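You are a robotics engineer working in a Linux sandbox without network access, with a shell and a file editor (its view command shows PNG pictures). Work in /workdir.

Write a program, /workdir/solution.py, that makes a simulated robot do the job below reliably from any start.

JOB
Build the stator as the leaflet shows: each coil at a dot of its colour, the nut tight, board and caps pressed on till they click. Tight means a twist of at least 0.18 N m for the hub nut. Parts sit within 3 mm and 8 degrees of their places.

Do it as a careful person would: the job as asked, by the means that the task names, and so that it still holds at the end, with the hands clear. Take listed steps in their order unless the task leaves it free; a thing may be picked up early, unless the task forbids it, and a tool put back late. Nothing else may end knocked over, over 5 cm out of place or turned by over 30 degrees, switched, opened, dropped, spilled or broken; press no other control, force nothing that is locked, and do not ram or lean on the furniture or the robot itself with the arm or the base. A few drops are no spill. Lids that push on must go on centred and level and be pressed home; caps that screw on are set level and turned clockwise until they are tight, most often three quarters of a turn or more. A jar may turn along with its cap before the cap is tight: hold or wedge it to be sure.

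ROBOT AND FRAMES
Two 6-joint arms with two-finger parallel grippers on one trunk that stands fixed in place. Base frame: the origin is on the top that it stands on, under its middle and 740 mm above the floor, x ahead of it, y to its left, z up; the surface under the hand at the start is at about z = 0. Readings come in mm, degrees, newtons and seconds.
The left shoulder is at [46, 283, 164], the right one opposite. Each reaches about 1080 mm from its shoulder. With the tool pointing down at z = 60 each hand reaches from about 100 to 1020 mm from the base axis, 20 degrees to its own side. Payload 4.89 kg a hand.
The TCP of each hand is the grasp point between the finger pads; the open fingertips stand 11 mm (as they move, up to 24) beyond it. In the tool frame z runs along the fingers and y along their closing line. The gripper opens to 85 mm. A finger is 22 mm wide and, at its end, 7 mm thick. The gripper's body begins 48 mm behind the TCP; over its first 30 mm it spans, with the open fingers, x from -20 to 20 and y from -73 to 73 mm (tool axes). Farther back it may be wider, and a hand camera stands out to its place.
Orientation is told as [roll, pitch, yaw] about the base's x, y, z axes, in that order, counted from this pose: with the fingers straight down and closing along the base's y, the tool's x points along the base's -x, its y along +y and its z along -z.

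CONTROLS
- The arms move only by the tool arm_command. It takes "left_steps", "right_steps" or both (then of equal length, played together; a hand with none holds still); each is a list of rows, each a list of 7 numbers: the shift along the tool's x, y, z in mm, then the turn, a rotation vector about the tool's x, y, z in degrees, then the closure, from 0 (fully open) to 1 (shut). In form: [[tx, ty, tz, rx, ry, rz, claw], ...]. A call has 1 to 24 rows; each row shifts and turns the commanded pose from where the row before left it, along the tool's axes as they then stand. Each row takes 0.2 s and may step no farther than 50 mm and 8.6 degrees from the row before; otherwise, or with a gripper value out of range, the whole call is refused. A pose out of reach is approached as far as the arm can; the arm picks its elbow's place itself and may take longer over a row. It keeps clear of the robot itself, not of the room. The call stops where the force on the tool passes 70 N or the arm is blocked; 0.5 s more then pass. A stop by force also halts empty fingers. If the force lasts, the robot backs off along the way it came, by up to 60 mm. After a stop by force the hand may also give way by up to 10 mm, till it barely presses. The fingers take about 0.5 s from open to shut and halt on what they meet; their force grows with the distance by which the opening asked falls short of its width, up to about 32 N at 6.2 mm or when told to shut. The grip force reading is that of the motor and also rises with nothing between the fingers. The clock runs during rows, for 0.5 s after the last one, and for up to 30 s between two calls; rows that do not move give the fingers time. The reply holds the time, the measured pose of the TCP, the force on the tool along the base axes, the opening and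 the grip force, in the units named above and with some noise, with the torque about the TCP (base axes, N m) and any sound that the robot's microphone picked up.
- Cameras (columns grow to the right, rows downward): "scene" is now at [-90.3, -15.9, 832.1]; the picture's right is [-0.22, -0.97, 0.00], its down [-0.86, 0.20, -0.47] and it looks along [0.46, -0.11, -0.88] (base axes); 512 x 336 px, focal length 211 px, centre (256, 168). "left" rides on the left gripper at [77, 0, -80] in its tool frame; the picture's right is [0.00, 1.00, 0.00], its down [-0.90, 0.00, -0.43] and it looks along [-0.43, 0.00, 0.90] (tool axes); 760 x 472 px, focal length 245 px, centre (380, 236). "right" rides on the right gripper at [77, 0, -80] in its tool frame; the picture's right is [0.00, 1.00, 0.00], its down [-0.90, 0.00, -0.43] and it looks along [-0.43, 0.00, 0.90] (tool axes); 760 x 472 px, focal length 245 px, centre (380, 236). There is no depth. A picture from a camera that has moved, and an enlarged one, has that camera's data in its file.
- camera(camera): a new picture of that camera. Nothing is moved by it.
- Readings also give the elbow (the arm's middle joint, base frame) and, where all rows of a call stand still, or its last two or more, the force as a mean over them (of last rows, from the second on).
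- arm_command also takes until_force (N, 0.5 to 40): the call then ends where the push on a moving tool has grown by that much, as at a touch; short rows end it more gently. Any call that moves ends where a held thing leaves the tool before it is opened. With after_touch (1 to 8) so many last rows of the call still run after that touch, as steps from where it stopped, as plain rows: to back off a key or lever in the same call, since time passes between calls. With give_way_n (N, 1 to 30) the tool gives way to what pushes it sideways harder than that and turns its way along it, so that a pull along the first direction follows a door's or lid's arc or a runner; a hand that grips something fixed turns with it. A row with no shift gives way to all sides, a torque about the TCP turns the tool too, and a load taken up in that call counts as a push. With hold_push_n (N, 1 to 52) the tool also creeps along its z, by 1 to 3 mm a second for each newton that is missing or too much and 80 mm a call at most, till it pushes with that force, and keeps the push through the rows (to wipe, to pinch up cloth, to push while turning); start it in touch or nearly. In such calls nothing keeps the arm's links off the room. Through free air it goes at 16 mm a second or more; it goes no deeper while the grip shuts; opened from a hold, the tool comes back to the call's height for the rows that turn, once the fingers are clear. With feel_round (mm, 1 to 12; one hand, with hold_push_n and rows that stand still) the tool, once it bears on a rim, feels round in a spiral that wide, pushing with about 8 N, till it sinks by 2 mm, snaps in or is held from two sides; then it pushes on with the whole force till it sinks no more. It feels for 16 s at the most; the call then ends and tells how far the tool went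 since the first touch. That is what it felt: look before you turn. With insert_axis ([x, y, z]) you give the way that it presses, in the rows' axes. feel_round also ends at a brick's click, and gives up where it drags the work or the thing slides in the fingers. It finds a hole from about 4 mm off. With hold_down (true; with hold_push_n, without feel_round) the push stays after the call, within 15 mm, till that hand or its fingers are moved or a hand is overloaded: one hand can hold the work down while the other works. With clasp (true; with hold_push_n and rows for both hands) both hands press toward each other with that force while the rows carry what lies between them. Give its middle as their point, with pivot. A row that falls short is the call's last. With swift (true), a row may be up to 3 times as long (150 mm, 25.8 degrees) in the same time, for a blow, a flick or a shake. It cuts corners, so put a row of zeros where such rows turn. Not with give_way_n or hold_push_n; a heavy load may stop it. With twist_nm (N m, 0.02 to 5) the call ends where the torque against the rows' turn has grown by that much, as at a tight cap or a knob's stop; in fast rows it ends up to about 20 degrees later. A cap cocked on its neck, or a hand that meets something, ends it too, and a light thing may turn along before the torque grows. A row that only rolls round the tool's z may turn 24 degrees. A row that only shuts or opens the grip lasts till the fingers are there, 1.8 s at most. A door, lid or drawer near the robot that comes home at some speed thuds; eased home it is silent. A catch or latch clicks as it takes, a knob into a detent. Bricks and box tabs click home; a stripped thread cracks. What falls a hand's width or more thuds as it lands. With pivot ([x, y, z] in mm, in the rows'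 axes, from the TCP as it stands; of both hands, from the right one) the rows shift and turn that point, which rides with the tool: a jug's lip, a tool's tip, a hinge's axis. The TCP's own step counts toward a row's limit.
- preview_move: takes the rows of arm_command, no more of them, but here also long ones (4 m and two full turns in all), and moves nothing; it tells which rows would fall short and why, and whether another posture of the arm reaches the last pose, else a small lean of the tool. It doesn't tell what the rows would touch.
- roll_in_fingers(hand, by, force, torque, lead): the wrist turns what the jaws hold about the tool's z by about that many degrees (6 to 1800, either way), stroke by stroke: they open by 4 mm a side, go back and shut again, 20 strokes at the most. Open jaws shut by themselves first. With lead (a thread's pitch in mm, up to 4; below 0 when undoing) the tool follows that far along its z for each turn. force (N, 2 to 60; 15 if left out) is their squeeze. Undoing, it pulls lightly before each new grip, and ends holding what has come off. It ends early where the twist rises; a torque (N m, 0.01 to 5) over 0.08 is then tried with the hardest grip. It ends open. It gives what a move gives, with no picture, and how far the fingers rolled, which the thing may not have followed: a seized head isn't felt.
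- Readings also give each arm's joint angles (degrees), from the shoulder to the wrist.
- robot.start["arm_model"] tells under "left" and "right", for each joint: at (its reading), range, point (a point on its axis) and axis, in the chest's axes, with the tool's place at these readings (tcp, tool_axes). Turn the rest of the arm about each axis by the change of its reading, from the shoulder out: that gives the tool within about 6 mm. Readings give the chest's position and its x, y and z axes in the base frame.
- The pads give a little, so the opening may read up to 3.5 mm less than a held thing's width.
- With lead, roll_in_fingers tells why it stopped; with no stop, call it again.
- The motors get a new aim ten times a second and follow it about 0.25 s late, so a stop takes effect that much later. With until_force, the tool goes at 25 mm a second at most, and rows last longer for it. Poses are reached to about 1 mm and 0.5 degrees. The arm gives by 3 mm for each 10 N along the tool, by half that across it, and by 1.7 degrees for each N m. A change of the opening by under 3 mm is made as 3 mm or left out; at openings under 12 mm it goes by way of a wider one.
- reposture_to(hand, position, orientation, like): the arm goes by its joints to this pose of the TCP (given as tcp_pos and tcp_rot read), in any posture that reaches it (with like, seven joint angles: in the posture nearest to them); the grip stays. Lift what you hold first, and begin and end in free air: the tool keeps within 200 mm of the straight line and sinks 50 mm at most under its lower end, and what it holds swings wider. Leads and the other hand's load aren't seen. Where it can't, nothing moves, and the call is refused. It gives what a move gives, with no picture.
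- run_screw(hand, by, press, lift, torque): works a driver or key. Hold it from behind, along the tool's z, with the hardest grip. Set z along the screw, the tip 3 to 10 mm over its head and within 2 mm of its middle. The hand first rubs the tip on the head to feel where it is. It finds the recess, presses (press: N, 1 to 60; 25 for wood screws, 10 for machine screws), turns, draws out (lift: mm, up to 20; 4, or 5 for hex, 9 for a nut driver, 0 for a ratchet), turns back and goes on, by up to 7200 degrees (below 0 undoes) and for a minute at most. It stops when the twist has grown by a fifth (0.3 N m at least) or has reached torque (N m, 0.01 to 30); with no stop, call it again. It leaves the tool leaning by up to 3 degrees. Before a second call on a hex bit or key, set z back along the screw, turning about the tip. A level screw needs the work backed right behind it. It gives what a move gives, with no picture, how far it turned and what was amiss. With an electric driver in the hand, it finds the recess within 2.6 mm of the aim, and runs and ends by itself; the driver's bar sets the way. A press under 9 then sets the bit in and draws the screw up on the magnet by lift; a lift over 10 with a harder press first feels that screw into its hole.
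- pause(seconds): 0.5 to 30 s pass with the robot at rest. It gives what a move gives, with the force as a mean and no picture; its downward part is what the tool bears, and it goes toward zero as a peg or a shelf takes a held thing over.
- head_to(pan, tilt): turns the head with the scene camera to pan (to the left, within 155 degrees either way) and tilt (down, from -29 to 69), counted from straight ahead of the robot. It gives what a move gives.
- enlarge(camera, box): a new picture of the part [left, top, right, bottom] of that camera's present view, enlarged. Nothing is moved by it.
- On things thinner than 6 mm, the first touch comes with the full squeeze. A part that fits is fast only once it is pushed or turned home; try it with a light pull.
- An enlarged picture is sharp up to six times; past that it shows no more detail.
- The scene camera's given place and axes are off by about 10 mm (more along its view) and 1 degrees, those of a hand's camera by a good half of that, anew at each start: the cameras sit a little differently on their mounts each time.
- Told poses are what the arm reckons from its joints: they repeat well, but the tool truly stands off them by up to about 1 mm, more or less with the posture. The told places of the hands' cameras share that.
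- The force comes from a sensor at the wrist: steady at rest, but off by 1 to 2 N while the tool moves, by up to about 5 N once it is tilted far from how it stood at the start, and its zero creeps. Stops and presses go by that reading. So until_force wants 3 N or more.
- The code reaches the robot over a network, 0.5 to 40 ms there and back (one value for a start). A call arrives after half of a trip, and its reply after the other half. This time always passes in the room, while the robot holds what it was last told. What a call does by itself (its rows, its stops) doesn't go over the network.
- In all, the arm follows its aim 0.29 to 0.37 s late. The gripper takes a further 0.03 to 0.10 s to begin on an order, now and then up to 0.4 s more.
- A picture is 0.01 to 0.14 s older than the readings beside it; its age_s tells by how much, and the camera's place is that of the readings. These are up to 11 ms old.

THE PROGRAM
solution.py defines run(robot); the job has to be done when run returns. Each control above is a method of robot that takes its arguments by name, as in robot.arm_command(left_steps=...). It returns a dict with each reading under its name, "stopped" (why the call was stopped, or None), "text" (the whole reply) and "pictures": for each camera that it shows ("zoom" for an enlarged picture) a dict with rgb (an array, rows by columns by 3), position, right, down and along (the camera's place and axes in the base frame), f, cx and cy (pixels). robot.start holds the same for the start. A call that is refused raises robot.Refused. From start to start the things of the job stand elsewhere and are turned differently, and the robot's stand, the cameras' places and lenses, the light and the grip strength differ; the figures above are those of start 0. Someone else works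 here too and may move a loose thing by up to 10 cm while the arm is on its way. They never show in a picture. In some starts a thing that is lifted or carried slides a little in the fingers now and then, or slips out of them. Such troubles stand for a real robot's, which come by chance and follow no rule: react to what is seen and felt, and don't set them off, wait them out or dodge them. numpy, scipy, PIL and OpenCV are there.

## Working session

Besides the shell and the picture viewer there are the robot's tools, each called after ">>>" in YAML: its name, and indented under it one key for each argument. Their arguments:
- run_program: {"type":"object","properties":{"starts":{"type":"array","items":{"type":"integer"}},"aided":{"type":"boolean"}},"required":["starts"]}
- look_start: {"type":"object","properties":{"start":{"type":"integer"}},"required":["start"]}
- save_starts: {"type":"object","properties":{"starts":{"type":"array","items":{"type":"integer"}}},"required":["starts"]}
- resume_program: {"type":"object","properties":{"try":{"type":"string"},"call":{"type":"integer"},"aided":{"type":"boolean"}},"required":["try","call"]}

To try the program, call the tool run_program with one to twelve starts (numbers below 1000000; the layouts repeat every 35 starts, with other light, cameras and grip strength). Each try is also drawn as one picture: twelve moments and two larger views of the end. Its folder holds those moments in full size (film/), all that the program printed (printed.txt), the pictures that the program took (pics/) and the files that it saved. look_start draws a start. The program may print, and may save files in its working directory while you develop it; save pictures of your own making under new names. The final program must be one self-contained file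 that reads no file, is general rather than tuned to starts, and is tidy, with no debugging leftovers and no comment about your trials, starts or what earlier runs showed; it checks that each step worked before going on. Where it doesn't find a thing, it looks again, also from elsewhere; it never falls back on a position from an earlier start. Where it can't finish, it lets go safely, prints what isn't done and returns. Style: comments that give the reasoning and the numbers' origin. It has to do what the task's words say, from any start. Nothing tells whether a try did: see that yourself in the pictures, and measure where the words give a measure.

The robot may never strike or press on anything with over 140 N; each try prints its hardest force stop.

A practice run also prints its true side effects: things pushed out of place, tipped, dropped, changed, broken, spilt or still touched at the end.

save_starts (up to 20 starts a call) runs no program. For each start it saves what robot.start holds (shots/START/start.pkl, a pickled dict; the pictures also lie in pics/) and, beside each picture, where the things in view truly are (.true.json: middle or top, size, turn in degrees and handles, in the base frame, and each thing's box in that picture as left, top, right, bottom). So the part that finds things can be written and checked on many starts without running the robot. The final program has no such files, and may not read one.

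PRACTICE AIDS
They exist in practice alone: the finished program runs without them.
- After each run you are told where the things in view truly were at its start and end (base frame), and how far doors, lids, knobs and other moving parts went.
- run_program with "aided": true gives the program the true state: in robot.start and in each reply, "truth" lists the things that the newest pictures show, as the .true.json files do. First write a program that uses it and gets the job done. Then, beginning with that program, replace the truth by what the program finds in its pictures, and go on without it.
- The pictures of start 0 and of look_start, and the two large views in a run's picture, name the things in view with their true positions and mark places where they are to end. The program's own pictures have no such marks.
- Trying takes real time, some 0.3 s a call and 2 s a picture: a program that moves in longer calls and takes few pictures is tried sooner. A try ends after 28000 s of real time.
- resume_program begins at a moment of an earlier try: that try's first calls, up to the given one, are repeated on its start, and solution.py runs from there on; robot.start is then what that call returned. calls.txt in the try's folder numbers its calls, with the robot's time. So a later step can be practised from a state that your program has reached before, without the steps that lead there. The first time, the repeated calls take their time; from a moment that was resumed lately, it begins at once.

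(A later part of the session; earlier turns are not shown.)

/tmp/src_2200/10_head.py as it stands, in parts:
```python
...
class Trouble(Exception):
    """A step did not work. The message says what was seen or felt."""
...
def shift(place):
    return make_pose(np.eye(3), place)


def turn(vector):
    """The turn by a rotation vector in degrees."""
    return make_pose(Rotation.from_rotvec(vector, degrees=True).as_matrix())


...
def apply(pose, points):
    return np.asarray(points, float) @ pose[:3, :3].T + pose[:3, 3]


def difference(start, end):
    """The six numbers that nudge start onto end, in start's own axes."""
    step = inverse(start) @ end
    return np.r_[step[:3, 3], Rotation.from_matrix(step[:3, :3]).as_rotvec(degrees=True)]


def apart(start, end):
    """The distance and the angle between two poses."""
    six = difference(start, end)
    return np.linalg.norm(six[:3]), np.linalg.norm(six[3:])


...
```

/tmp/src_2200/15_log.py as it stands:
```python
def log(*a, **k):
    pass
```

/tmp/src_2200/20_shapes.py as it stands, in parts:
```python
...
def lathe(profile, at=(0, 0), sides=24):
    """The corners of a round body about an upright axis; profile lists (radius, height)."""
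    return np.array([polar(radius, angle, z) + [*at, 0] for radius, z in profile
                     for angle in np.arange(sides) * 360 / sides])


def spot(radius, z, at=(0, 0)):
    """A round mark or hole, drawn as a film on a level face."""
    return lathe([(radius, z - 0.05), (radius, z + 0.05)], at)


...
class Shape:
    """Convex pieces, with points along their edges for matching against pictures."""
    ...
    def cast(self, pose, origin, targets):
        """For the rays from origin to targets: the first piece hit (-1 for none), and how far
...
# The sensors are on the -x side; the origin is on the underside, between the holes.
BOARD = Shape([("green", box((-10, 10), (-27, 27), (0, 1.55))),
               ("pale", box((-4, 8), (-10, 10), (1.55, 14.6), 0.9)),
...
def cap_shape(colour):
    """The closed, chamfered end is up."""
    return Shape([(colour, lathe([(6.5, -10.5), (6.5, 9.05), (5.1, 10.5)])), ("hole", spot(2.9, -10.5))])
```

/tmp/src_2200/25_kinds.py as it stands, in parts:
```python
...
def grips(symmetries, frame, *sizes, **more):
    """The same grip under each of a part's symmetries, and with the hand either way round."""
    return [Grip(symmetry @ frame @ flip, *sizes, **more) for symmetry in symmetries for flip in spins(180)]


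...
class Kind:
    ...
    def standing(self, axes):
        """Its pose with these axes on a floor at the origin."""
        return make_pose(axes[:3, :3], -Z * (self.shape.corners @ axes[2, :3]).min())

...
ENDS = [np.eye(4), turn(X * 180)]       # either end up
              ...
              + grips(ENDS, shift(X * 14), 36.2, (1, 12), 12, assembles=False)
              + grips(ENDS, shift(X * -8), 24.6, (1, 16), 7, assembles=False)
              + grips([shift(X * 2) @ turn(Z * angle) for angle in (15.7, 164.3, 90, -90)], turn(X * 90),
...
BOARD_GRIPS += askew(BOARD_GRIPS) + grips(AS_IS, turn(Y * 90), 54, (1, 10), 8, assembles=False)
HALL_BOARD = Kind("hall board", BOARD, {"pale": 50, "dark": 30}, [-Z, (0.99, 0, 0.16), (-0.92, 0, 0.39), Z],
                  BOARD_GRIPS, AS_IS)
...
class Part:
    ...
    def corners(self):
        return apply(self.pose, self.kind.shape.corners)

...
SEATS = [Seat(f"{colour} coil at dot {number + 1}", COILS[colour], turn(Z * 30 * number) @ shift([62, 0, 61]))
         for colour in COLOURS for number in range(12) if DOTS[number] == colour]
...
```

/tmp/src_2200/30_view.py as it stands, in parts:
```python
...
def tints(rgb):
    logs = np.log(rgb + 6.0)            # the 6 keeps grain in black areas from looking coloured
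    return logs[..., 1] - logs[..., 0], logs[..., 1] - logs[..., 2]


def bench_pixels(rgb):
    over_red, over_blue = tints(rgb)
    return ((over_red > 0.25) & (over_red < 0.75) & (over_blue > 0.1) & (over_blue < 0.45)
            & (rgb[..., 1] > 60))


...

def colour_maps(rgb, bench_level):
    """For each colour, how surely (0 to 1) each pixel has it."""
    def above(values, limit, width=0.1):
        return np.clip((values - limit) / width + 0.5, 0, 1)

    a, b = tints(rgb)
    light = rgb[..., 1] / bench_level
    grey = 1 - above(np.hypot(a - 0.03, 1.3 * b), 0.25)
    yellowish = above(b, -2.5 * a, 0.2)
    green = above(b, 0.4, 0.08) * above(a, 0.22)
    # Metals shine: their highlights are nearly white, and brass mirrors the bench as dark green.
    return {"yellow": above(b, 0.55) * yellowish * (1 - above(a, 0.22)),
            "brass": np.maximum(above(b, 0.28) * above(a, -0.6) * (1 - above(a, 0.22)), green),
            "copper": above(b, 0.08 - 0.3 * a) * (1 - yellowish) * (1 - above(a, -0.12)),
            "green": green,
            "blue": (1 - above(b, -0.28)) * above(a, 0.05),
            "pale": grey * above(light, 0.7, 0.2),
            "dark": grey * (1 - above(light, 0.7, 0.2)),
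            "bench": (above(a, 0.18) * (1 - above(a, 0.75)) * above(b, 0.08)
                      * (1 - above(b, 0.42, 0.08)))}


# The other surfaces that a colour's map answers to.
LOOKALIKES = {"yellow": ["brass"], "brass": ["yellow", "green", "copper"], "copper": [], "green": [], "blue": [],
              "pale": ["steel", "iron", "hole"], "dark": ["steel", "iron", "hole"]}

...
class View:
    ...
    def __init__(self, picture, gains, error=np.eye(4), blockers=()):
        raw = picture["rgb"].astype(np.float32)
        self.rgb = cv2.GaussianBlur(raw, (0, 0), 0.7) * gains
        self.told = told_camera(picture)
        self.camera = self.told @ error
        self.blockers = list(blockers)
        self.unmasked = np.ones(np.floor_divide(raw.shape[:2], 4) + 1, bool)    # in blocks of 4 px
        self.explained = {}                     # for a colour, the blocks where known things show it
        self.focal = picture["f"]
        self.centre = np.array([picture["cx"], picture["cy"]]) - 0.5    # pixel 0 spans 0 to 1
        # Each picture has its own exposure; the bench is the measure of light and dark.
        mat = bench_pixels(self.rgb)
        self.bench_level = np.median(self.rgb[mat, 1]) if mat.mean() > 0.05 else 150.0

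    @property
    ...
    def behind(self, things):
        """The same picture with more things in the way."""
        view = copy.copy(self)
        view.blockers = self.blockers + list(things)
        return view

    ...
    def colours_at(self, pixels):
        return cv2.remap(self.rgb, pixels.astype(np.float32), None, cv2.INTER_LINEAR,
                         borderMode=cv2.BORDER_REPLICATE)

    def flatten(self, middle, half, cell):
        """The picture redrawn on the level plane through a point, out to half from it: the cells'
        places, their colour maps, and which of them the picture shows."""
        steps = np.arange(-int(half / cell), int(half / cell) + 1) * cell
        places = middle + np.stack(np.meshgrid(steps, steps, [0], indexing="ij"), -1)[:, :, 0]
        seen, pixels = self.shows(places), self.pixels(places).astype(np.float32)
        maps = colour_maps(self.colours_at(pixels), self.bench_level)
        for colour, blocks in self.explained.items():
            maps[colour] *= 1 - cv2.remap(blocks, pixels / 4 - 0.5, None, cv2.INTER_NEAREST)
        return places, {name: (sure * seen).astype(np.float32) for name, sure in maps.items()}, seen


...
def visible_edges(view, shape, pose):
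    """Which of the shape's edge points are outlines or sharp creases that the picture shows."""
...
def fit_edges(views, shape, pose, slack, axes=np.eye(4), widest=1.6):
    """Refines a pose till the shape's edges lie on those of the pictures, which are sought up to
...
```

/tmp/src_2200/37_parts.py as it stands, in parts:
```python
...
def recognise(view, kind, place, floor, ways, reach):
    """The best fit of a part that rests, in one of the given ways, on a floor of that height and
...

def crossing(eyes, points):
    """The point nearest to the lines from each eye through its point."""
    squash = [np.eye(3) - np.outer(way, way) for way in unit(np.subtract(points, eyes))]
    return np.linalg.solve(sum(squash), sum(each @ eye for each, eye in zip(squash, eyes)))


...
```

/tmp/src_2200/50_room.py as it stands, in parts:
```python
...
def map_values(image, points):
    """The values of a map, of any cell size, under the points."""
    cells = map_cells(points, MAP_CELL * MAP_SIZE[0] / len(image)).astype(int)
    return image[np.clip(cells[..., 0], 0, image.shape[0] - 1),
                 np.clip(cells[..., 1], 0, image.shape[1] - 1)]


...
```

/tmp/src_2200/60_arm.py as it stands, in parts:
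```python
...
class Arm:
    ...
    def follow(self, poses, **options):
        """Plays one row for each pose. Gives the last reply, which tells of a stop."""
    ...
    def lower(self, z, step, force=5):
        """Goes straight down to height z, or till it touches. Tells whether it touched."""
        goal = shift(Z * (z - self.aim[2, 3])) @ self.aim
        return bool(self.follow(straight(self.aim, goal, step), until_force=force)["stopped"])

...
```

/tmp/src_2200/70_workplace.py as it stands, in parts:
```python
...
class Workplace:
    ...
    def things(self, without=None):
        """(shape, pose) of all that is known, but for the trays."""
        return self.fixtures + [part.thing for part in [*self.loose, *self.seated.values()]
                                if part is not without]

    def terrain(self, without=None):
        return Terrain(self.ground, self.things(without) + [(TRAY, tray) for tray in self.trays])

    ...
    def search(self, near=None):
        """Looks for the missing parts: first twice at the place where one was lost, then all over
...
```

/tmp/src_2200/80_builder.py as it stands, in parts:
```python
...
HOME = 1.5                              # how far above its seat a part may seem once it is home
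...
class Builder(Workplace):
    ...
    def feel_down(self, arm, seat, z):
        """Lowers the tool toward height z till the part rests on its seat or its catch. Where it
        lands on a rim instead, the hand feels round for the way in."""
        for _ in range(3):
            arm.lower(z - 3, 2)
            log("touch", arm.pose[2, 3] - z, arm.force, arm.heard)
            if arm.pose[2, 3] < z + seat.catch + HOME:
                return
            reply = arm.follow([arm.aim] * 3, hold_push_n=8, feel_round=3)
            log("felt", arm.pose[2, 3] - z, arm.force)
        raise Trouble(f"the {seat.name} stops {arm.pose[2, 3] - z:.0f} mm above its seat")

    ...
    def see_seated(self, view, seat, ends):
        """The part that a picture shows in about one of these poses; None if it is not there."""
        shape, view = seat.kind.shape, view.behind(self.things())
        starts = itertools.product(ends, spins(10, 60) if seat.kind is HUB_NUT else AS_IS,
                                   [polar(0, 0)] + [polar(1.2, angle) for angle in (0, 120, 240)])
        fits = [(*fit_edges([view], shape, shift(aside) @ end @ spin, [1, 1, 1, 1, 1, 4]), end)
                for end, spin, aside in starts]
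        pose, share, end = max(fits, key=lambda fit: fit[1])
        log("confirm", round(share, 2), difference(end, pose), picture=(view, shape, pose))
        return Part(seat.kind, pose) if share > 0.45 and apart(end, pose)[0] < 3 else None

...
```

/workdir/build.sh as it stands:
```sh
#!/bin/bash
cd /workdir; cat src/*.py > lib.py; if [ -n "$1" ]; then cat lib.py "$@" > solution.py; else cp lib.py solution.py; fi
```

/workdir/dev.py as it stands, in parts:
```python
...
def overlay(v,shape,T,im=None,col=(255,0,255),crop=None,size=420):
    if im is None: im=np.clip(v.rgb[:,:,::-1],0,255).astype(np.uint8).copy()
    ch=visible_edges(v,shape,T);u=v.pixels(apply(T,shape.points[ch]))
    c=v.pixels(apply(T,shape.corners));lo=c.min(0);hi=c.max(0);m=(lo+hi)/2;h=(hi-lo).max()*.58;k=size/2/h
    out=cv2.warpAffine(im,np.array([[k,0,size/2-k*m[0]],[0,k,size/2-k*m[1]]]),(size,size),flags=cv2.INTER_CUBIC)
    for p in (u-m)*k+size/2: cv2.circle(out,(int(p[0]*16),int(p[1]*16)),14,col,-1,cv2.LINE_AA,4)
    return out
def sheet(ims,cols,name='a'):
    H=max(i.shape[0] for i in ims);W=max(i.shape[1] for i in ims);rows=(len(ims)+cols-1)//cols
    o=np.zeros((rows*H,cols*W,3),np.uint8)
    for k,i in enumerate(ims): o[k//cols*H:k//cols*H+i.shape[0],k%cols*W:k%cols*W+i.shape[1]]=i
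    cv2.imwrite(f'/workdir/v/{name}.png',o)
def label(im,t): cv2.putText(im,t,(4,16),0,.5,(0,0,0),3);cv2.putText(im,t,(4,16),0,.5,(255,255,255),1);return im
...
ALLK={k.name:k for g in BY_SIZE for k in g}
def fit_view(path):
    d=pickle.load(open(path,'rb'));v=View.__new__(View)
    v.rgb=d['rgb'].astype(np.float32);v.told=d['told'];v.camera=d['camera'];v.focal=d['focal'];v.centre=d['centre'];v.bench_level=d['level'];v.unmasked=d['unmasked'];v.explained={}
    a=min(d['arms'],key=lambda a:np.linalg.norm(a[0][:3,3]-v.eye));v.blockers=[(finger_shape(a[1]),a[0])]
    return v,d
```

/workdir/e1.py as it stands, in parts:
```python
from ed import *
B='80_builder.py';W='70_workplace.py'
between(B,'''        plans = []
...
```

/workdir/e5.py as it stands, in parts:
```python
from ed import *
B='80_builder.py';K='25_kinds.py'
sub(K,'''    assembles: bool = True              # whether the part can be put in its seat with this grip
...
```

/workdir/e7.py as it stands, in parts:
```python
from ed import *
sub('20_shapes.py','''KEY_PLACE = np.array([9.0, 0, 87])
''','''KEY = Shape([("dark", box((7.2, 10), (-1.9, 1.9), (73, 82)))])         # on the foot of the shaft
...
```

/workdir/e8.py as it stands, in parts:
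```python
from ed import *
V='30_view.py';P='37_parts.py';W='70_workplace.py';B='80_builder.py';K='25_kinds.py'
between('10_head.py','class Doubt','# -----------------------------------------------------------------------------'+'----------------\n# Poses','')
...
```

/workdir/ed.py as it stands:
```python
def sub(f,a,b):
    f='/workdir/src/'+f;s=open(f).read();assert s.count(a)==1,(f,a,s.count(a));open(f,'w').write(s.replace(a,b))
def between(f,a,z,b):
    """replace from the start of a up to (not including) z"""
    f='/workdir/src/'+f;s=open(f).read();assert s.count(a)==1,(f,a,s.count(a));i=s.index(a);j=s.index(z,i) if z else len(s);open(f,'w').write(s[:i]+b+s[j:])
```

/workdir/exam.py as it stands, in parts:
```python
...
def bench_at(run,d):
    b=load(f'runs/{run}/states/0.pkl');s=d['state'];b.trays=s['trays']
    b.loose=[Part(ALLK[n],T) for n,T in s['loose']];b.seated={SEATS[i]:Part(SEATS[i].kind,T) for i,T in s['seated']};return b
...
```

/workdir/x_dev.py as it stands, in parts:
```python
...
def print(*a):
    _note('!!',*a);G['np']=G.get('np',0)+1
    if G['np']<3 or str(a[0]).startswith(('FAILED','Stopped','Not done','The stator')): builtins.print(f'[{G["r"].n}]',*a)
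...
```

View /workdir/v/a.png

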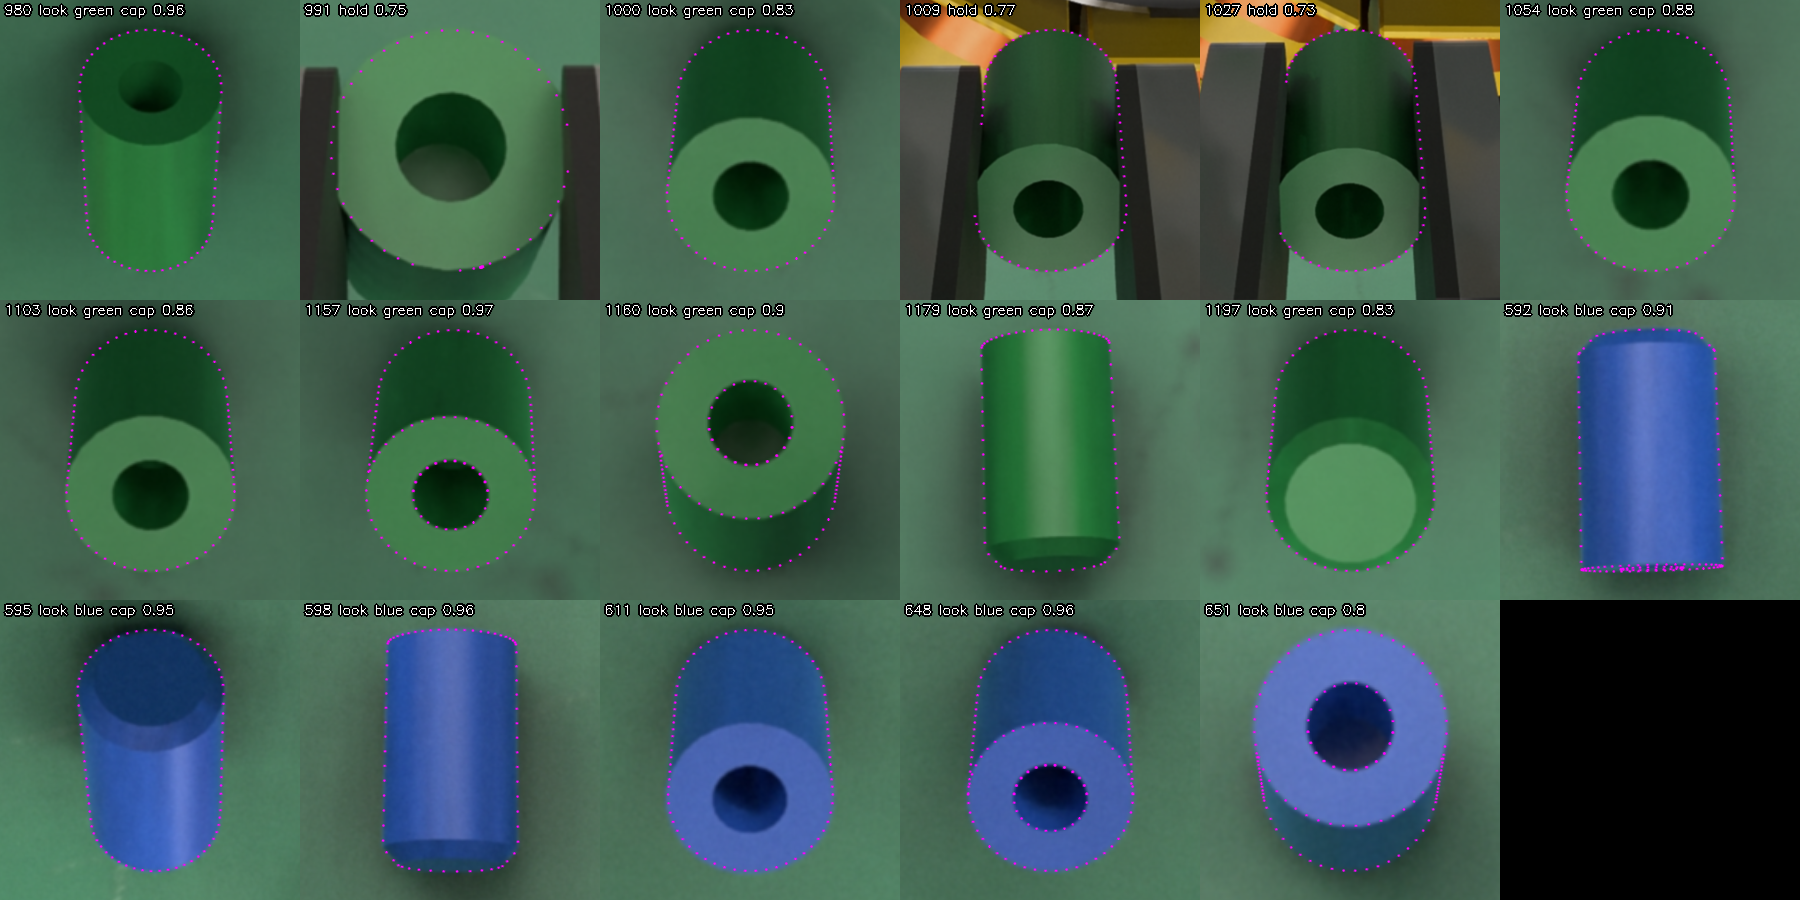

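```bash
cd /workdir; export OMP_NUM_THREADS=1; python - <<'E'
from ed import *
sub('20_shapes.py','''    return Shape([(colour, lathe([(6.5, -10.5), (6.5, 9.05), (5.1, 10.5)])), ("hole", spot(2.9, -10.5))])''','''    return Shape([(colour, lathe([(6.5, -10.5), (6.5, 9.05), (5.1, 10.5)])),
                  (colour, spot(5.1, 10.5)), ("hole", spot(2.9, -10.5))])''')
E
./build.sh; cat > t31.py <<'E'
from dev import *
import multiprocessing as mp,os,re
def files(word):
    return [f for r in sorted(glob.glob('runs/03[0-9]_start*')) for l in open(r+'/log.txt') if re.search(word,l) and os.path.exists(f:=f"{r}/fits/{int(l.split()[0][1:]):04d}_{l.split()[3]}.pkl")]
def one(f):
    v,d=fit_view(f);kind=ALLK[d['what'][1]];T=d['pose'];o=[]
    for P in (T,T@turn(X*180)):
        best=max((fit_edges([v],kind.shape,P@shift(Z*s*(abs(P[2,2])<.5)),[2,2,.3,.3,.3,6]) for s in (0,-.7,.7)),key=lambda f:f[1]);o.append((best[1],len(visible_edges(v,kind.shape,best[0])),best[0]))
    sc,P=recognise(v,kind,T[:3,3],max(0,round(apply(T,kind.shape.corners)[:,2].min())),kind.rests,14)
    k=int(P[:3,2]@T[:3,2]<0)
    return f,o[k][:2],o[1-k][:2],k,sc,label(overlay(v,kind.shape,P,size=200),f'{f[14:16]} {f[-13:-9]} {o[k][0]:.2f}/{o[1-k][0]:.2f}')
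if __name__=='__main__':
    with mp.Pool(2) as P: R=P.map(one,files(r'\] look \w+ cap'))
    R.sort(key=lambda r:r[1][0]-r[2][0]);print(len(R),'flipped',sum(r[3] for r in R),'margins',np.percentile([r[1][0]-r[2][0] for r in R],[0,5,10,25,50]),'scores',np.percentile([r[4] for r in R],[0,5,50]))
    sheet([r[5] for r in R[:24]]+[r[5] for r in R if r[3]][:16],8)
E
time python t31.py
```

```text
177 flipped 6 margins [0.11 0.17 0.19 0.24 0.27] scores [0.72 0.81 0.93]
real	0m25.856s
user	0m47.757s
sys	0m0.395s
```

View /workdir/v/a.png

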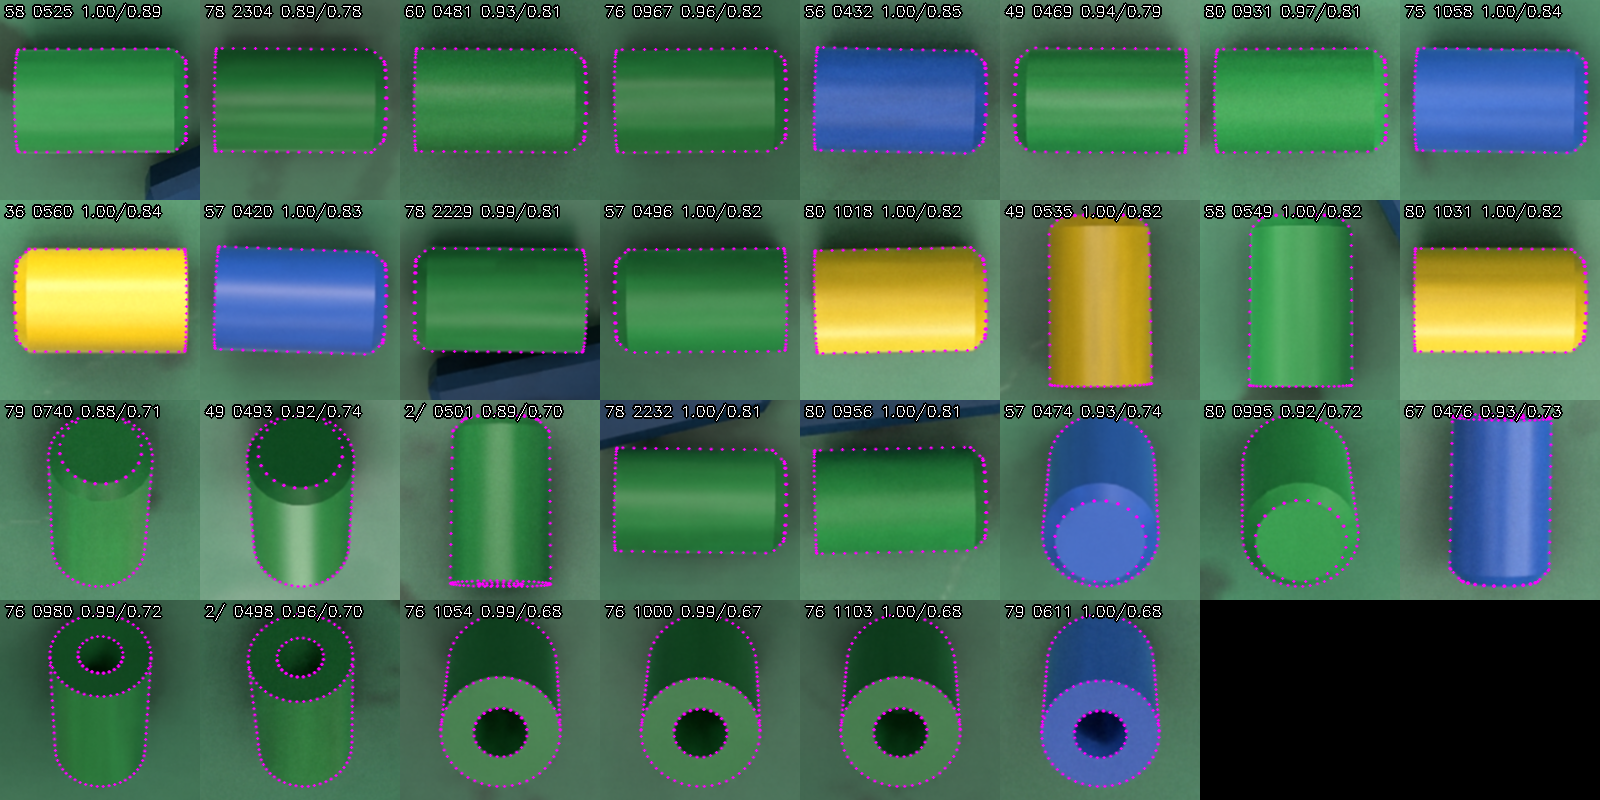

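```bash
cd /workdir; export OMP_NUM_THREADS=1; grep -n "colour_maps\|bench_level" src/*.py dev.py x_dev.py; python - <<'E'
from ed import *
# lacquer
sub('20_shapes.py','BOARD = Shape([("green", box','BOARD = Shape([("lacquer", box')
sub('30_view.py','''def bench_pixels(rgb):''','''def warmth(rgb):
    """How far a green leans toward yellow; gloss does not change this. The mat has 0.03 to 0.07,
    the hall board about 0.08 more."""
    over_red, over_blue = tints(rgb)
    return over_blue - 0.45 * over_red


def bench_pixels(rgb):''')
sub('30_view.py','def colour_maps(rgb, bench_level):','def colour_maps(rgb, bench_level, bench_warmth):')
sub('30_view.py','''            "green": green,
''','''            "green": green,
            "lacquer": above(a, 0.18) * above(warmth(rgb), bench_warmth + 0.04, 0.03),
''')
sub('30_view.py','''"copper": [], "green": [], "blue": [],
              "pale"''','''"copper": [], "green": [], "blue": [],
              "lacquer": ["green"], "pale"''')
sub('30_view.py','''        self.bench_level = np.median(self.rgb[mat, 1]) if mat.mean() > 0.05 else 150.0
''','''        self.bench_level, self.bench_warmth = 150.0, 0.05
        if mat.mean() > 0.05:
            self.bench_level = np.median(self.rgb[mat, 1])
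            self.bench_warmth = np.clip(np.median(warmth(self.rgb[mat])), 0.03, 0.06)
''')
sub('30_view.py','colour_maps(self.colours_at(pixels), self.bench_level)','colour_maps(self.colours_at(pixels), self.bench_level, self.bench_warmth)')
sub('25_kinds.py','{"pale": 50, "dark": 30}','{"pale": 50, "lacquer": 200}')
sub('25_kinds.py','grips(ENDS, shift(X * -8), 24.6,','grips(ENDS, shift(X * -8), 26.5,')
sub('37_parts.py','''def crossing(eyes''','''def colours_shown(view, kind, pose):
    """The share of a part's telling colours that the picture has where this pose puts them."""
    shape = kind.shape
    places, maps, seen = view.flatten(apply(pose, shape.corners).mean(0), 1.3 * shape.radius, shape.radius / 30)
    drawn = np.array(shape.colours + [""])[shape.cast(pose, view.eye, places[seen])[0]]
    shown = sum(maps[colour][seen][drawn == colour].sum() for colour in kind.marks)
    return shown / (np.isin(drawn, list(kind.marks)).sum() + 1)


def crossing(eyes''')
E
sed -i "s/v.bench_level=d\['level'\];/v.bench_level=d['level'];m=bench_pixels(v.rgb);v.bench_warmth=np.clip(np.median(warmth(v.rgb[m])),.03,.06) if m.mean()>.05 else .05;/" dev.py
./build.sh; cat > t32.py <<'E'
from exam import *
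def items():
    out=[]
    for r in sorted(glob.glob('runs/03[0-9]_start*')):
        prev='';seat=None
        for l in open(r+'/log.txt'):
            if '=== seat' in l: seat=int(l.split()[5])
            if '] confirm' in l:
                f=f"{r}/fits/{int(l.split()[0][1:]):04d}_confirm.pkl"
                if os.path.exists(f): out.append((r[5:],f,seat,bool(re.search('touch|press|roll',prev))))
            if l.startswith('['): prev=l
    return out
def one(c):
    run,f,seat,true=c;v,d=fit_view(f);b=bench_at(run,d);kind=SEATS[seat].kind;v=v.behind(b.things())
    T,share=fit_edges([v],kind.shape,d['pose'],[1,1,1,1,1,4])
    return kind.name.split()[-1],true,share,colours_shown(v,kind,T),f
if __name__=='__main__':
    with mp.Pool(2) as P: R=P.map(one,items())
    for k in sorted({r[0] for r in R}):
        A=np.array([r[2:4] for r in R if r[0]==k and r[1]]);print(k,len(A),'TRUE share',np.percentile(A[:,0],[0,5,50]),'col',np.percentile(A[:,1],[0,5,50]),'prod',np.percentile(A.prod(1),[0,5,50]))
        F=sorted([(round(r[2]*r[3],2),round(r[2],2),round(float(r[3]),2),r[4][5:-12]) for r in R if r[0]==k and not r[1]],reverse=True);print('   other',len(F),[tuple(map(str,x)) for x in F[:8]])
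E
time python t32.py
```

```text
src/30_view.py:30:def colour_maps(rgb, bench_level):
src/30_view.py:36:    light = rgb[..., 1] / bench_level
src/30_view.py:79:        self.bench_level = np.median(self.rgb[mat, 1]) if mat.mean() > 0.05 else 150.0
src/30_view.py:153:        maps = colour_maps(self.colours_at(pixels), self.bench_level)
src/35_fixtures.py:61:            scores.append(share - view.colours_at(middle).mean() / view.bench_level)
src/35_fixtures.py:69:    maps = colour_maps(view.rgb, view.bench_level)
dev.py:48:    v.rgb=d['rgb'].astype(np.float32);v.told=d['told'];v.camera=d['camera'];v.focal=d['focal'];v.centre=d['centre'];v.bench_level=d['level'];v.unmasked=d['unmasked'];v.explained={}
x_dev.py:42:        v=picture[0];pickle.dump(dict(rgb=v.rgb.astype(np.float16),told=v.told,camera=v.camera,focal=v.focal,centre=v.centre,level=v.bench_level,unmasked=v.unmasked,pose=picture[2],what=a[:2],
board 16 TRUE share [0.83 0.84 0.89] col [0.63 0.69 0.86] prod [0.59 0.63 0.77]
   other 14 [('0.91', '0.93', '0.99', '032_start75/fits/0974'), ('0.91', '0.92', '0.99', '032_start75/fits/1033'), ('0.91', '0.92', '0.99', '032_start75/fits/1012'), ('0.91', '0.92', '0.98', '032_start75/fits/0979'), ('0.9', '0.91', '0.99', '032_start75/fits/1001'), ('0.9', '0.91', '0.99', '032_start75/fits/0995'), ('0.9', '0.91', '0.99', '032_start75/fits/0946'), ('0.9', '0.91', '0.98', '032_start75/fits/1028')]
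cap 54 TRUE share [0.86 0.9  0.97] col [0.66 0.88 1.  ] prod [0.66 0.84 0.96]
   other 6 [('0.27', '0.31', '0.87', '032_start78/fits/2300'), ('0.26', '0.3', '0.87', '031_start57/fits/0450'), ('0.25', '0.29', '0.86', '032_start78/fits/2297'), ('0.2', '0.25', '0.81', '032_start80/fits/0952'), ('0.19', '0.24', '0.8', '031_start57/fits/0452'), ('0.19', '0.24', '0.79', '032_start80/fits/0950')]
coil 276 TRUE share [0.86 0.92 0.96] col [0.82 0.87 0.93] prod [0.74 0.81 0.88]
   other 46 [('0.89', '0.97', '0.91', '032_start80/fits/0459'), ('0.89', '0.94', '0.94', '032_start79/fits/0079'), ('0.87', '0.96', '0.91', '032_start77/fits/0406'), ('0.84', '0.96', '0.87', '032_start80/fits/0511'), ('0.15', '0.49', '0.31', '032_start78/fits/1183'), ('0.1', '0.44', '0.22', '032_start78/fits/1181'), ('0.07', '0.45', '0.15', '032_start80/fits/0132'), ('0.05', '0.36', '0.15', '032_start80/fits/0134')]
nut 18 TRUE share [0.88 0.9  0.95] col [0.64 0.65 0.69] prod [0.59 0.61 0.65]
   other 17 [('0.88', '0.93', '0.94', '032_start80/fits/0843'), ('0.01', '0.56', '0.01', '032_start78/fits/1678'), ('0.01', '0.55', '0.01', '032_start78/fits/1641'), ('0.01', '0.55', '0.01', '032_start78/fits/1631'), ('0.01', '0.55', '0.01', '032_start78/fits/1601'), ('0.01', '0.53', '0.01', '032_start78/fits/1661'), ('0.01', '0.49', '0.02', '032_start78/fits/1668'), ('0.01', '0.49', '0.01', '032_start78/fits/1673')]
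plate 19 TRUE share [0.81 0.85 0.87] col [0.85 0.88 0.98] prod [0.73 0.75 0.85]
   other 2 [('0.11', '0.17', '0.64', '032_start77/fits/0809'), ('0.09', '0.12', '0.75', '032_start77/fits/0811')]
spacer 19 TRUE share [0.85 0.85 0.89] col [0.94 0.96 0.98] prod [0.83 0.84 0.87]
   other 6 [('0.0', '0.24', '0.0', '032_start80/fits/0762'), ('0.0', '0.21', '0.0', '032_start80/fits/0778'), ('0.0', '0.2', '0.0', '032_start76/fits/0817'), ('0.0', '0.17', '0.0', '032_start80/fits/0764'), ('0.0', '0.16', '0.0', '032_start80/fits/0780'), ('0.0', '0.13', '0.0', '032_start76/fits/0819')]
real	0m36.451s
user	1m3.919s
sys	0m5.661s
```

```bash
cd /workdir; export OMP_NUM_THREADS=1; python - <<'E'
from ed import *
sub('35_fixtures.py','colour_maps(view.rgb, view.bench_level)','colour_maps(view.rgb, view.bench_level, view.bench_warmth)')
sub('80_builder.py','''        log("confirm", round(share, 2), difference(end, pose), picture=(view, shape, pose))
        return Part(seat.kind, pose) if share > 0.45 and apart(end, pose)[0] < 3 else None''','''        score = share * colours_shown(view, seat.kind, pose)       # over 0.55 with the part, under 0.3 without
        log("confirm", round(share, 2), round(score, 2), difference(end, pose), picture=(view, shape, pose))
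        return Part(seat.kind, pose) if score > 0.42 and apart(end, pose)[0] < 3 else None''')
between('80_builder.py','''        for _ in range(3):
            arm.lower(z - 3, 2)''','''        raise Trouble(f"the {seat.name} stops''','''        limit = z + seat.catch + HOME
        for _ in range(3):
            arm.lower(z - 3, 2)
            log("touch", arm.pose[2, 3] - z, arm.force, arm.heard)
            if arm.pose[2, 3] > limit:
                arm.follow([arm.aim] * 3, hold_push_n=8, feel_round=3)
                log("felt", arm.pose[2, 3] - z, arm.force)
            if arm.pose[2, 3] <= limit:
                return
''')
E
grep -n -A16 "def feel_down" src/80_builder.py; ./build.sh; cat > t33.py <<'E'
from exam import *
from t31 import files
def one(f):
    v,d=fit_view(f);kind=ALLK[d['what'][1]];T=d['pose'];b=bench_at(f.split('/')[1],d)
    part=min(b.loose,key=lambda p:apart(p.pose,T)[0]);v=v.behind(b.things(part));mid=part.corners.mean(0)
    floor=map_values(b.terrain(without=part).tight,part.corners).min()
    r=recognise(v,kind,mid,floor,kind.rests,14);k=recognise(v,kind,mid,part.corners[:,2].min(),[[kind.standing(part.pose)]],14)
    return f'{f[5:-9]} rest {r[0]:.2f} {difference(T,r[1])} known {k[0]:.2f} {difference(part.pose,k[1])}'
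if __name__=='__main__':
    with mp.Pool(2) as P: print('\n'.join(P.map(one,files(sys.argv[1]))))
E
python t33.py '\] look hall'
```

```text
289:    def feel_down(self, arm, seat, z):
290-        """Lowers the tool toward height z till the part rests on its seat or its catch. Where it
291-        lands on a rim instead, the hand feels round for the way in."""
292-        limit = z + seat.catch + HOME
293-        for _ in range(3):
294-            arm.lower(z - 3, 2)
295-            log("touch", arm.pose[2, 3] - z, arm.force, arm.heard)
296-            if arm.pose[2, 3] > limit:
297-                arm.follow([arm.aim] * 3, hold_push_n=8, feel_round=3)
298-                log("felt", arm.pose[2, 3] - z, arm.force)
299-            if arm.pose[2, 3] <= limit:
300-                return
301-        raise Trouble(f"the {seat.name} stops {arm.pose[2, 3] - z:.0f} mm above its seat")
302-
303-    def press(self, arm, seat, z):
304-        """Pushes harder and harder till it clicks; such fits take up to 45 N."""
305-        for push in (20, 35, 50):
030_start0/fits/0436 rest 0.65 [-0. -0.  0.  0.  0.  0.] known 0.67 [ 0.32 -0.96  0.09 -0.01  0.03  0.42]
030_start1/fits/0414 rest 0.73 [ 0.  0. -0.  0.  0. -0.] known 0.78 [-0.13  0.16  0.05  0.01 -0.02  0.97]
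030_start1/fits/0418 rest 0.71 [-0.  0.  0.  0.  0. -0.] known 0.77 [ 0.31  0.39  0.05 -0.02  0.03 -0.05]
030_start1/fits/0524 rest 0.70 [ 0.  0.  0.  0. -0.  0.] known 0.75 [ 0.12 -0.34  0.08 -0.03  0.03 -0.3 ]
030_start1/fits/0623 rest 0.69 [-0.  0.  0. -0. -0. -0.] known 0.73 [ 0.58  0.44  0.07 -0.05  0.02 -0.35]
030_start1/fits/0718 rest 0.14 [  -0.77  -10.13    2.32  -21.59    0.89 -178.53] known 0.12 [-3.98 10.38 -9.38  0.    0.    0.  ]
030_start1/fits/0897 rest 0.02 [  1.97  -0.    10.51 150.08   0.    99.38] known 0.01 [ -2.54 -14.    -6.     0.     0.     0.  ]
030_start2/fits/0445 rest 0.77 [ 0. -0.  0. -0. -0.  0.] known 0.78 [ 1.21 -0.33  0.09  0.02 -0.07  0.12]
030_start49/fits/0406 rest 0.52 [-0.  0.  0. -0.  0.  0.] known 0.53 [-1.38  1.01 -0.03 -0.   -0.02 -0.01]
030_start49/fits/0423 rest 0.70 [ 0. -0. -0.  0. -0.  0.] known 0.70 [-0.17 -0.71 -0.04 -0.01  0.04  0.45]
030_start54/fits/0403 rest 0.67 [ 0. -0.  0.  0. -0.  0.] known 0.79 [0.02 0.   0.1  0.02 0.03 0.05]
030_start67/fits/0452 rest 0.56 [-0.01 -0.01 -0.01 -0.01  0.    0.02] known 0.63 [-0.48 -1.29 -0.13 -0.02 -0.01  0.61]
031_start36/fits/0432 rest 0.68 [-0.  0.  0. -0.  0. -0.] known 0.72 [-0.39  0.18  0.01  0.08  0.04  0.  ]
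031_start36/fits/0457 rest 0.75 [ 0.  0. -0.  0. -0. -0.] known 0.76 [-0.25  1.12  0.05  0.01 -0.    1.4 ]
031_start56/fits/0408 rest 0.68 [ 0.  0. -0. -0.  0. -0.] known 0.72 [ 0.61 -0.46  0.05  0.    0.03 -0.42]
031_start57/fits/0395 rest 0.82 [-0. -0. -0.  0.  0. -0.] known 0.87 [-0.13 -1.98 -0.03 -0.01 -0.03 -0.32]
031_start58/fits/0454 rest 0.80 [ 0. -0.  0. -0. -0.  0.] known 0.81 [-5.29 -0.75  0.08 -0.02 -0.02 -0.06]
031_start60/fits/0396 rest 0.66 [-0.  0.  0. -0.  0. -0.] known 0.73 [ 0.23  0.37 -0.02  0.01  0.03  0.52]
031_start64/fits/0447 rest 0.76 [ 0.  0.  0.  0. -0. -0.] known 0.84 [-1.16 -0.27  0.01 -0.02 -0.05 -0.76]
031_start65/fits/0384 rest 0.69 [-0. -0. -0. -0.  0.  0.] known 0.74 [ 0.55  0.7   0.02  0.01 -0.02 -0.07]
031_start66/fits/0388 rest 0.66 [ 0.  0. -0. -0. -0. -0.] known 0.74 [ 1.05 -0.4  -0.03 -0.02  0.02  0.07]
032_start75/fits/0935 rest 0.79 [-0.  0. -0.  0. -0. -0.] known 0.86 [ 0.46 -0.5  -0.03  0.02 -0.06 -1.05]
032_start75/fits/0949 rest 0.65 [ 0. -0. -0.  0. -0. -0.] known 0.73 [ 0.03 -0.08  0.   -0.   -0.01 -0.1 ]
032_start75/fits/0955 rest 0.58 [ 0.    0.    0.01  0.   -0.   -0.  ] known 0.67 [ 0.22  0.03  0.08 -0.02  0.03  0.02]
032_start75/fits/0965 rest 0.57 [ 0.  0.  0. -0. -0. -0.] known 0.69 [-0.09 -0.32  0.06 -0.01 -0.   -0.05]
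032_start75/fits/0971 rest 0.64 [ 0.69  0.07 -1.33 -0.01 -0.05  0.1 ] known 0.77 [-0.21 -0.35  0.1  -0.02 -0.05  0.03]
032_start75/fits/0976 rest 0.71 [-0.01  0.    0.01  0.    0.   -0.  ] known 0.75 [ 0.08 -0.08  0.   -0.01 -0.01  0.03]
032_start75/fits/0982 rest 0.56 [-0.88 -0.14 -1.54 -0.05  0.1   0.36] known 0.68 [0.09 0.37 0.05 0.02 0.02 0.1 ]
032_start75/fits/0992 rest 0.56 [-0.76 -0.13 -1.51 -0.08 -0.03  0.47] known 0.68 [ 0.56  0.17  0.08  0.01 -0.01  0.11]
032_start75/fits/0998 rest 0.65 [ 0.  0. -0. -0. -0.  0.] known 0.75 [ 0.1   0.07 -0.    0.01 -0.02 -0.01]
032_start75/fits/1003 rest 0.65 [-0. -0.  0. -0. -0.  0.] known 0.74 [-0.04  0.38  0.03  0.01 -0.01  0.02]
032_start75/fits/1009 rest 0.64 [ 0.    0.01  0.    0.01 -0.   -0.03] known 0.66 [ 0.05  0.17  0.15  0.    0.01 -0.01]
032_start75/fits/1019 rest 0.59 [-0.85 -0.16 -1.53 -0.11  0.    0.42] known 0.72 [-0.18 -0.71  0.04 -0.03 -0.01  0.03]
032_start75/fits/1025 rest 0.72 [ 0. -0.  0. -0.  0.  0.] known 0.74 [ 0.22  0.06  0.13 -0.01 -0.02  0.03]
032_start75/fits/1030 rest 0.68 [-0.01  0.    0.01  0.    0.    0.01] known 0.76 [ 0.04  0.28  0.03 -0.   -0.03  0.05]
032_start75/fits/1036 rest 0.57 [-0.63  0.08 -1.1   0.04  0.04 -0.4 ] known 0.72 [ 0.02  0.26  0.14 -0.   -0.02  0.04]
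032_start76/fits/0879 rest 0.69 [ 0.  0.  0.  0. -0.  0.] known 0.78 [ 0.55 -0.35  0.02 -0.02 -0.06 -1.12]
032_start78/fits/1680 rest 0.73 [ 0.    0.    0.    0.01 -0.   -0.02] known 0.82 [-1.24  0.3   0.12  0.03 -0.04  0.27]
032_start79/fits/0552 rest 0.79 [-0.    0.   -0.01 -0.    0.    0.  ] known 0.83 [ 1.55 -0.62 -0.07 -0.01 -0.05 -0.11]
032_start79/fits/0565 rest 0.85 [-0. -0. -0.  0.  0. -0.] known 0.86 [-0.32  0.42 -0.   -0.01 -0.05  0.98]
032_start80/fits/0861 rest 0.74 [ 0. -0. -0.  0. -0.  0.] known 0.75 [ 0.8  -0.55  0.03 -0.02  0.03 -0.47]
```

```bash
cd /workdir; export OMP_NUM_THREADS=1; time python mc.py 24 any board 2>&1 | tail -22
```

```text
FAIL (2, '030_start67', 'hall board', np.int64(1), array([ 322., -409.,   10.]))
FAIL (4, '031_start36', 'hall board', np.int64(3), array([ 183., -643.,   15.]))
FAIL (5, '030_start54', 'hall board', np.int64(3), array([ 457., -120.,   15.]))
FAIL (6, '031_start66', 'hall board', np.int64(2), array([175., 481.,  11.]))
FAIL (8, '031_start36', 'hall board', np.int64(1), array([275., 424.,  10.]))
FAIL (12, '030_start54', 'hall board', np.int64(1), array([ 545., -491.,   10.]))
FAIL (13, '030_start67', 'hall board', np.int64(3), array([357., 475.,  15.]))
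FAIL (18, '030_start67', 'hall board', np.int64(1), array([ 97., 235.,  23.]))
FAIL (19, '030_start49', 'hall board', np.int64(1), array([-35., 272.,  10.]))
FAIL (20, '030_start67', 'hall board', np.int64(1), array([274., 483.,  10.]))
FAIL (22, '031_start36', 'hall board', np.int64(1), array([399., 418.,  10.]))
[(('board', 0, 0), 1), (('board', 0, 1), 1), (('board', 1, None), 7), (('board', 2, 2), 6), (('board', 2, None), 1), (('board', 3, 2), 5), (('board', 3, None), 3)] time [0.23 0.63 0.78]
real	0m6.060s
user	0m9.653s
sys	0m0.217s
```

```bash
cd /workdir; cat src/50_room.py; sed -n '/^def hand_points/,$p' src/40_body.py
```

```text
# ---------------------------------------------------------------------------------------------
# The room, as a map of heights, and ways through it
# ---------------------------------------------------------------------------------------------

MAP_CELL, MAP_CORNER, MAP_SIZE = 1.5, np.array([-800, -1200]), (1320, 1600)
UNKNOWN = 300           # taken as the height of all unseen; the leaflet, at 265, is the tallest
LOOSE = 55              # the top of a coil in its tray; loose things may turn up anywhere
HEADROOM = 15           # kept under hand and load while travelling


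def map_cells(points, cell=MAP_CELL):
    return (np.asarray(points)[..., :2] - MAP_CORNER) / cell


def map_values(image, points):
    """The values of a map, of any cell size, under the points."""
    cells = map_cells(points, MAP_CELL * MAP_SIZE[0] / len(image)).astype(int)
    return image[np.clip(cells[..., 0], 0, image.shape[0] - 1),
                 np.clip(cells[..., 1], 0, image.shape[1] - 1)]


def paint(heights, corners):
    """Raises the map under a convex piece to that piece's top."""
    cells = np.clip(map_cells(corners).astype(np.int32), 0, np.subtract(MAP_SIZE, 1))
    low, high = cells.min(0), cells.max(0) + 1
    patch = heights[low[0]:high[0], low[1]:high[1]]
    outline = cv2.convexHull((cells - low)[:, ::-1].astype(np.int32))
    np.maximum(patch, cv2.fillConvexPoly(np.zeros_like(patch), outline, round(corners[:, 2].max())),
               out=patch)


def disc(radius):
    return cv2.getStructuringElement(cv2.MORPH_ELLIPSE, (2 * radius + 1, 2 * radius + 1))


class Terrain:
    """The ground with things on it. The maps differ in how far the things are widened: by 1.5 mm
    for the fingers at work, 6 for comfort, 18 for travelling and 66 for finding open spots. In the
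    domed one they are padded all round by the radius of the arm's links. The inland one tells how
    far it is to the bench's edge."""

    def __init__(self, ground, things):
        heights = ground.copy()
        for shape, pose in things:
            for corners in shape.pieces:
                paint(heights, apply(pose, corners))
        self.tight = cv2.dilate(heights, disc(1))
        coarse = cv2.dilate(heights, np.ones((4, 4), np.uint8), anchor=(0, 0))[::4, ::4].copy()
        widened = {size: cv2.dilate(coarse, disc(size)) for size in (1, 3, 6, 8, 10, 11)}   # 6 mm cells
        self.roomy, self.wide, self.widest = widened[1], widened[3], widened[11]
        self.domed = np.max([image + int(np.sqrt(11 ** 2 - size ** 2) * 6) for size, image in widened.items()],
                            axis=0)
        self.travelled = np.maximum(self.wide, LOOSE)
        self.inland = 6 * cv2.distanceTransform(np.uint8(ground[::4, ::4] == 0), cv2.DIST_L2, 3)

    @staticmethod
    def headroom(heights, points):
        """The least height of each set of points above a map."""
        return (points[..., 2] - map_values(heights, points)).min(-1)

    def floor_seen(self, eye, place):
        """The height of what a part lies on, if it is seen in line with a place on the bench."""
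        ray = np.linspace(eye, place, 200)
        floors = map_values(self.tight, ray)
        return floors[np.argmax(ray[:, 2] < floors + 10)]

    def tightness(self, poses, opening):
        """A cost for the hand's nearness to things at each pose; infinite where it would touch."""
        points = carry(poses, hand_points(round(opening)))
        return sum(np.where(self.headroom(heights, points) < 1, cost, 0)
                   for heights, cost in ((self.tight, np.inf), (self.roomy, 3), (self.wide, 1)))

    def link_headroom(self, links):
        ends = links[:, 2:7, :, None]
        spines = ends[:, :, 0] + np.linspace(0, 1, 7)[:, None] * (ends[:, :, 1] - ends[:, :, 0])
        return self.headroom(self.domed, spines).min(1)


class Space:
    """Where one arm can be, with what it holds, while the other stands still."""

    def __init__(self, side, terrain, other_links, opening, hold=None):
        self.side, self.terrain, self.other_links = side, terrain, other_links
        self.opening, self.hold = opening, hold
        self.outline = hand_points(round(opening))[::3]
        if hold:
            self.outline = np.vstack([self.outline, apply(hold.pose, hold.kind.shape.points[::8])])

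    def clearance(self, joints):
        """The room between the arm and the robot's body or, for its links, the terrain."""
        reached = np.isfinite(joints).all(1)
        links = forward(self.side, joints[reached], self.opening)[1]
        room = np.full(len(joints), -np.inf)
        room[reached] = np.minimum(body_clearance(self.side, joints[reached], links, self.other_links),
                                   self.terrain.link_headroom(links))
        return room

    def headroom(self, poses):
        return self.terrain.headroom(self.terrain.travelled, carry(poses, self.outline))

    def lifts(self, poses):
        """How far each pose must go straight up before the hand may travel sideways."""
        return np.maximum(HEADROOM + 2 - self.headroom(poses), 0)

    def column_clearance(self, poses):
        """The least clearance at each pose and on the way up from it; a coil that is taken there
        hangs 40 mm below the fingers."""
        lifts, room = self.lifts(poses) + 40, np.full(len(poses), np.inf)
        for share in (0, 0.5, 1):
            raised = poses.copy()
            raised[:, 2, 3] += share * lifts
            room = np.minimum(room, self.clearance(backward(self.side, raised)))
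        return room

    def route(self, start, end, margin):
        """Joint angles for the corners of a free way between two poses, or None. It is the
        shortest way through a set of stops whose legs all prove free; the set grows at need."""
        weights = np.array([1, 1, 1, 0.5, 0.5, 0.25])    # the wrist joints move least of the arm
        stops = backward(self.side, [shift(Z * lift) @ pose for lift in (0, 25, 70, 150, 280)
                                     for pose in (start, end)])
        at_ends, places = self.clearance(stops[:2]), np.array([start[:3, 3], end[:3, 3]])
        if not np.isfinite(at_ends).all():
            return None

        def free(joints):
            poses = forward(self.side, joints)[0]
            # Close to a tight end the way may be as tight as that end.
            away = np.linalg.norm(poses[:, None, :3, 3] - places, axis=2)
            needed = np.minimum(margin, (at_ends - 2 + np.maximum(away - 30, 0) / 8).min(1))
            allowed = (self.clearance(joints) >= needed) & (self.headroom(poses) >= HEADROOM)
            if self.hold:               # a part that slips out should not fall off the bench
                inland = map_values(self.terrain.inland, poses[:, :3, 3])
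                allowed &= inland >= min(80 + 3 * margin, map_values(self.terrain.inland, places).min() - 12)
            return allowed

        usable = np.isfinite(stops).all(1)
        usable[2:][usable[2:]] = free(stops[2:][usable[2:]])
        stops, verdicts, dice = stops[usable], {}, np.random.default_rng(0)

        def leg_is_free(leg):
            if leg not in verdicts:
                a, b = stops[list(leg)]
                count = int(np.abs((b - a) * weights).sum() / 1.2) + 3
                verdicts[leg] = free(np.linspace(a, b, count)[1:-1]).all()
            return verdicts[leg]

        for spread in (10, 20, 30, 40, 50, 50):
            lengths = np.linalg.norm((stops[:, None] - stops) * weights, axis=2) + 3
            while True:
                for (a, b), is_free in verdicts.items():
                    if not is_free:
                        lengths[a, b] = lengths[b, a] = 0
                before = csgraph.dijkstra(lengths, indices=1, return_predecessors=True)[1]
                if before[0] < 0:
                    break
                way = [0]
                while way[-1] != 1:
                    way.append(before[way[-1]])
                if all(leg_is_free(tuple(sorted(leg))) for leg in zip(way, way[1:])):
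                    return stops[way]
            mixes = stops[0] + dice.uniform(0, 1, (120, 6)) * (stops[1] - stops[0])
            noise = dice.normal(0, spread, mixes.shape)
            noise[:, 3] = noise[:, 1] + noise[:, 2] + noise[:, 3] / 2       # keeps the tool down
            stops = np.vstack([stops, (mixes + noise)[free(mixes + noise)][:30]])
        return None


def hand_points(opening):
    """Points on the edges of fingers, linkage, wrist, camera and the box opposite to it."""
    blocks = [box(*ranges) * [1, side, 1] for ranges in finger_boxes(opening) for side in (1, -1)]
    fingers = Shape([("hand", block) for block in blocks]).points[::3]
    # The linkage reaches out to 73 mm when the hand is open; its lower end goes with the fingers.
    outline = [(opening / 2 + 31, fingertip(opening) - 48), (68 + opening / 17, -70), (68, -90)]
    linkage = np.array([(x, side * y, z) for x in (-20, 20) for side in (1, -1) for y, z in outline])
    body = Shape([("hand", linkage), ("hand", lathe([(38, -130), (38, -76)], sides=8)),
                  ("hand", box((58, 104), (-24, 24), (-122, -74))),
                  ("hand", box((-58, -30), (-22, 22), (-124, -80)))]).points[::6]
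    return np.vstack([fingers, body])
```

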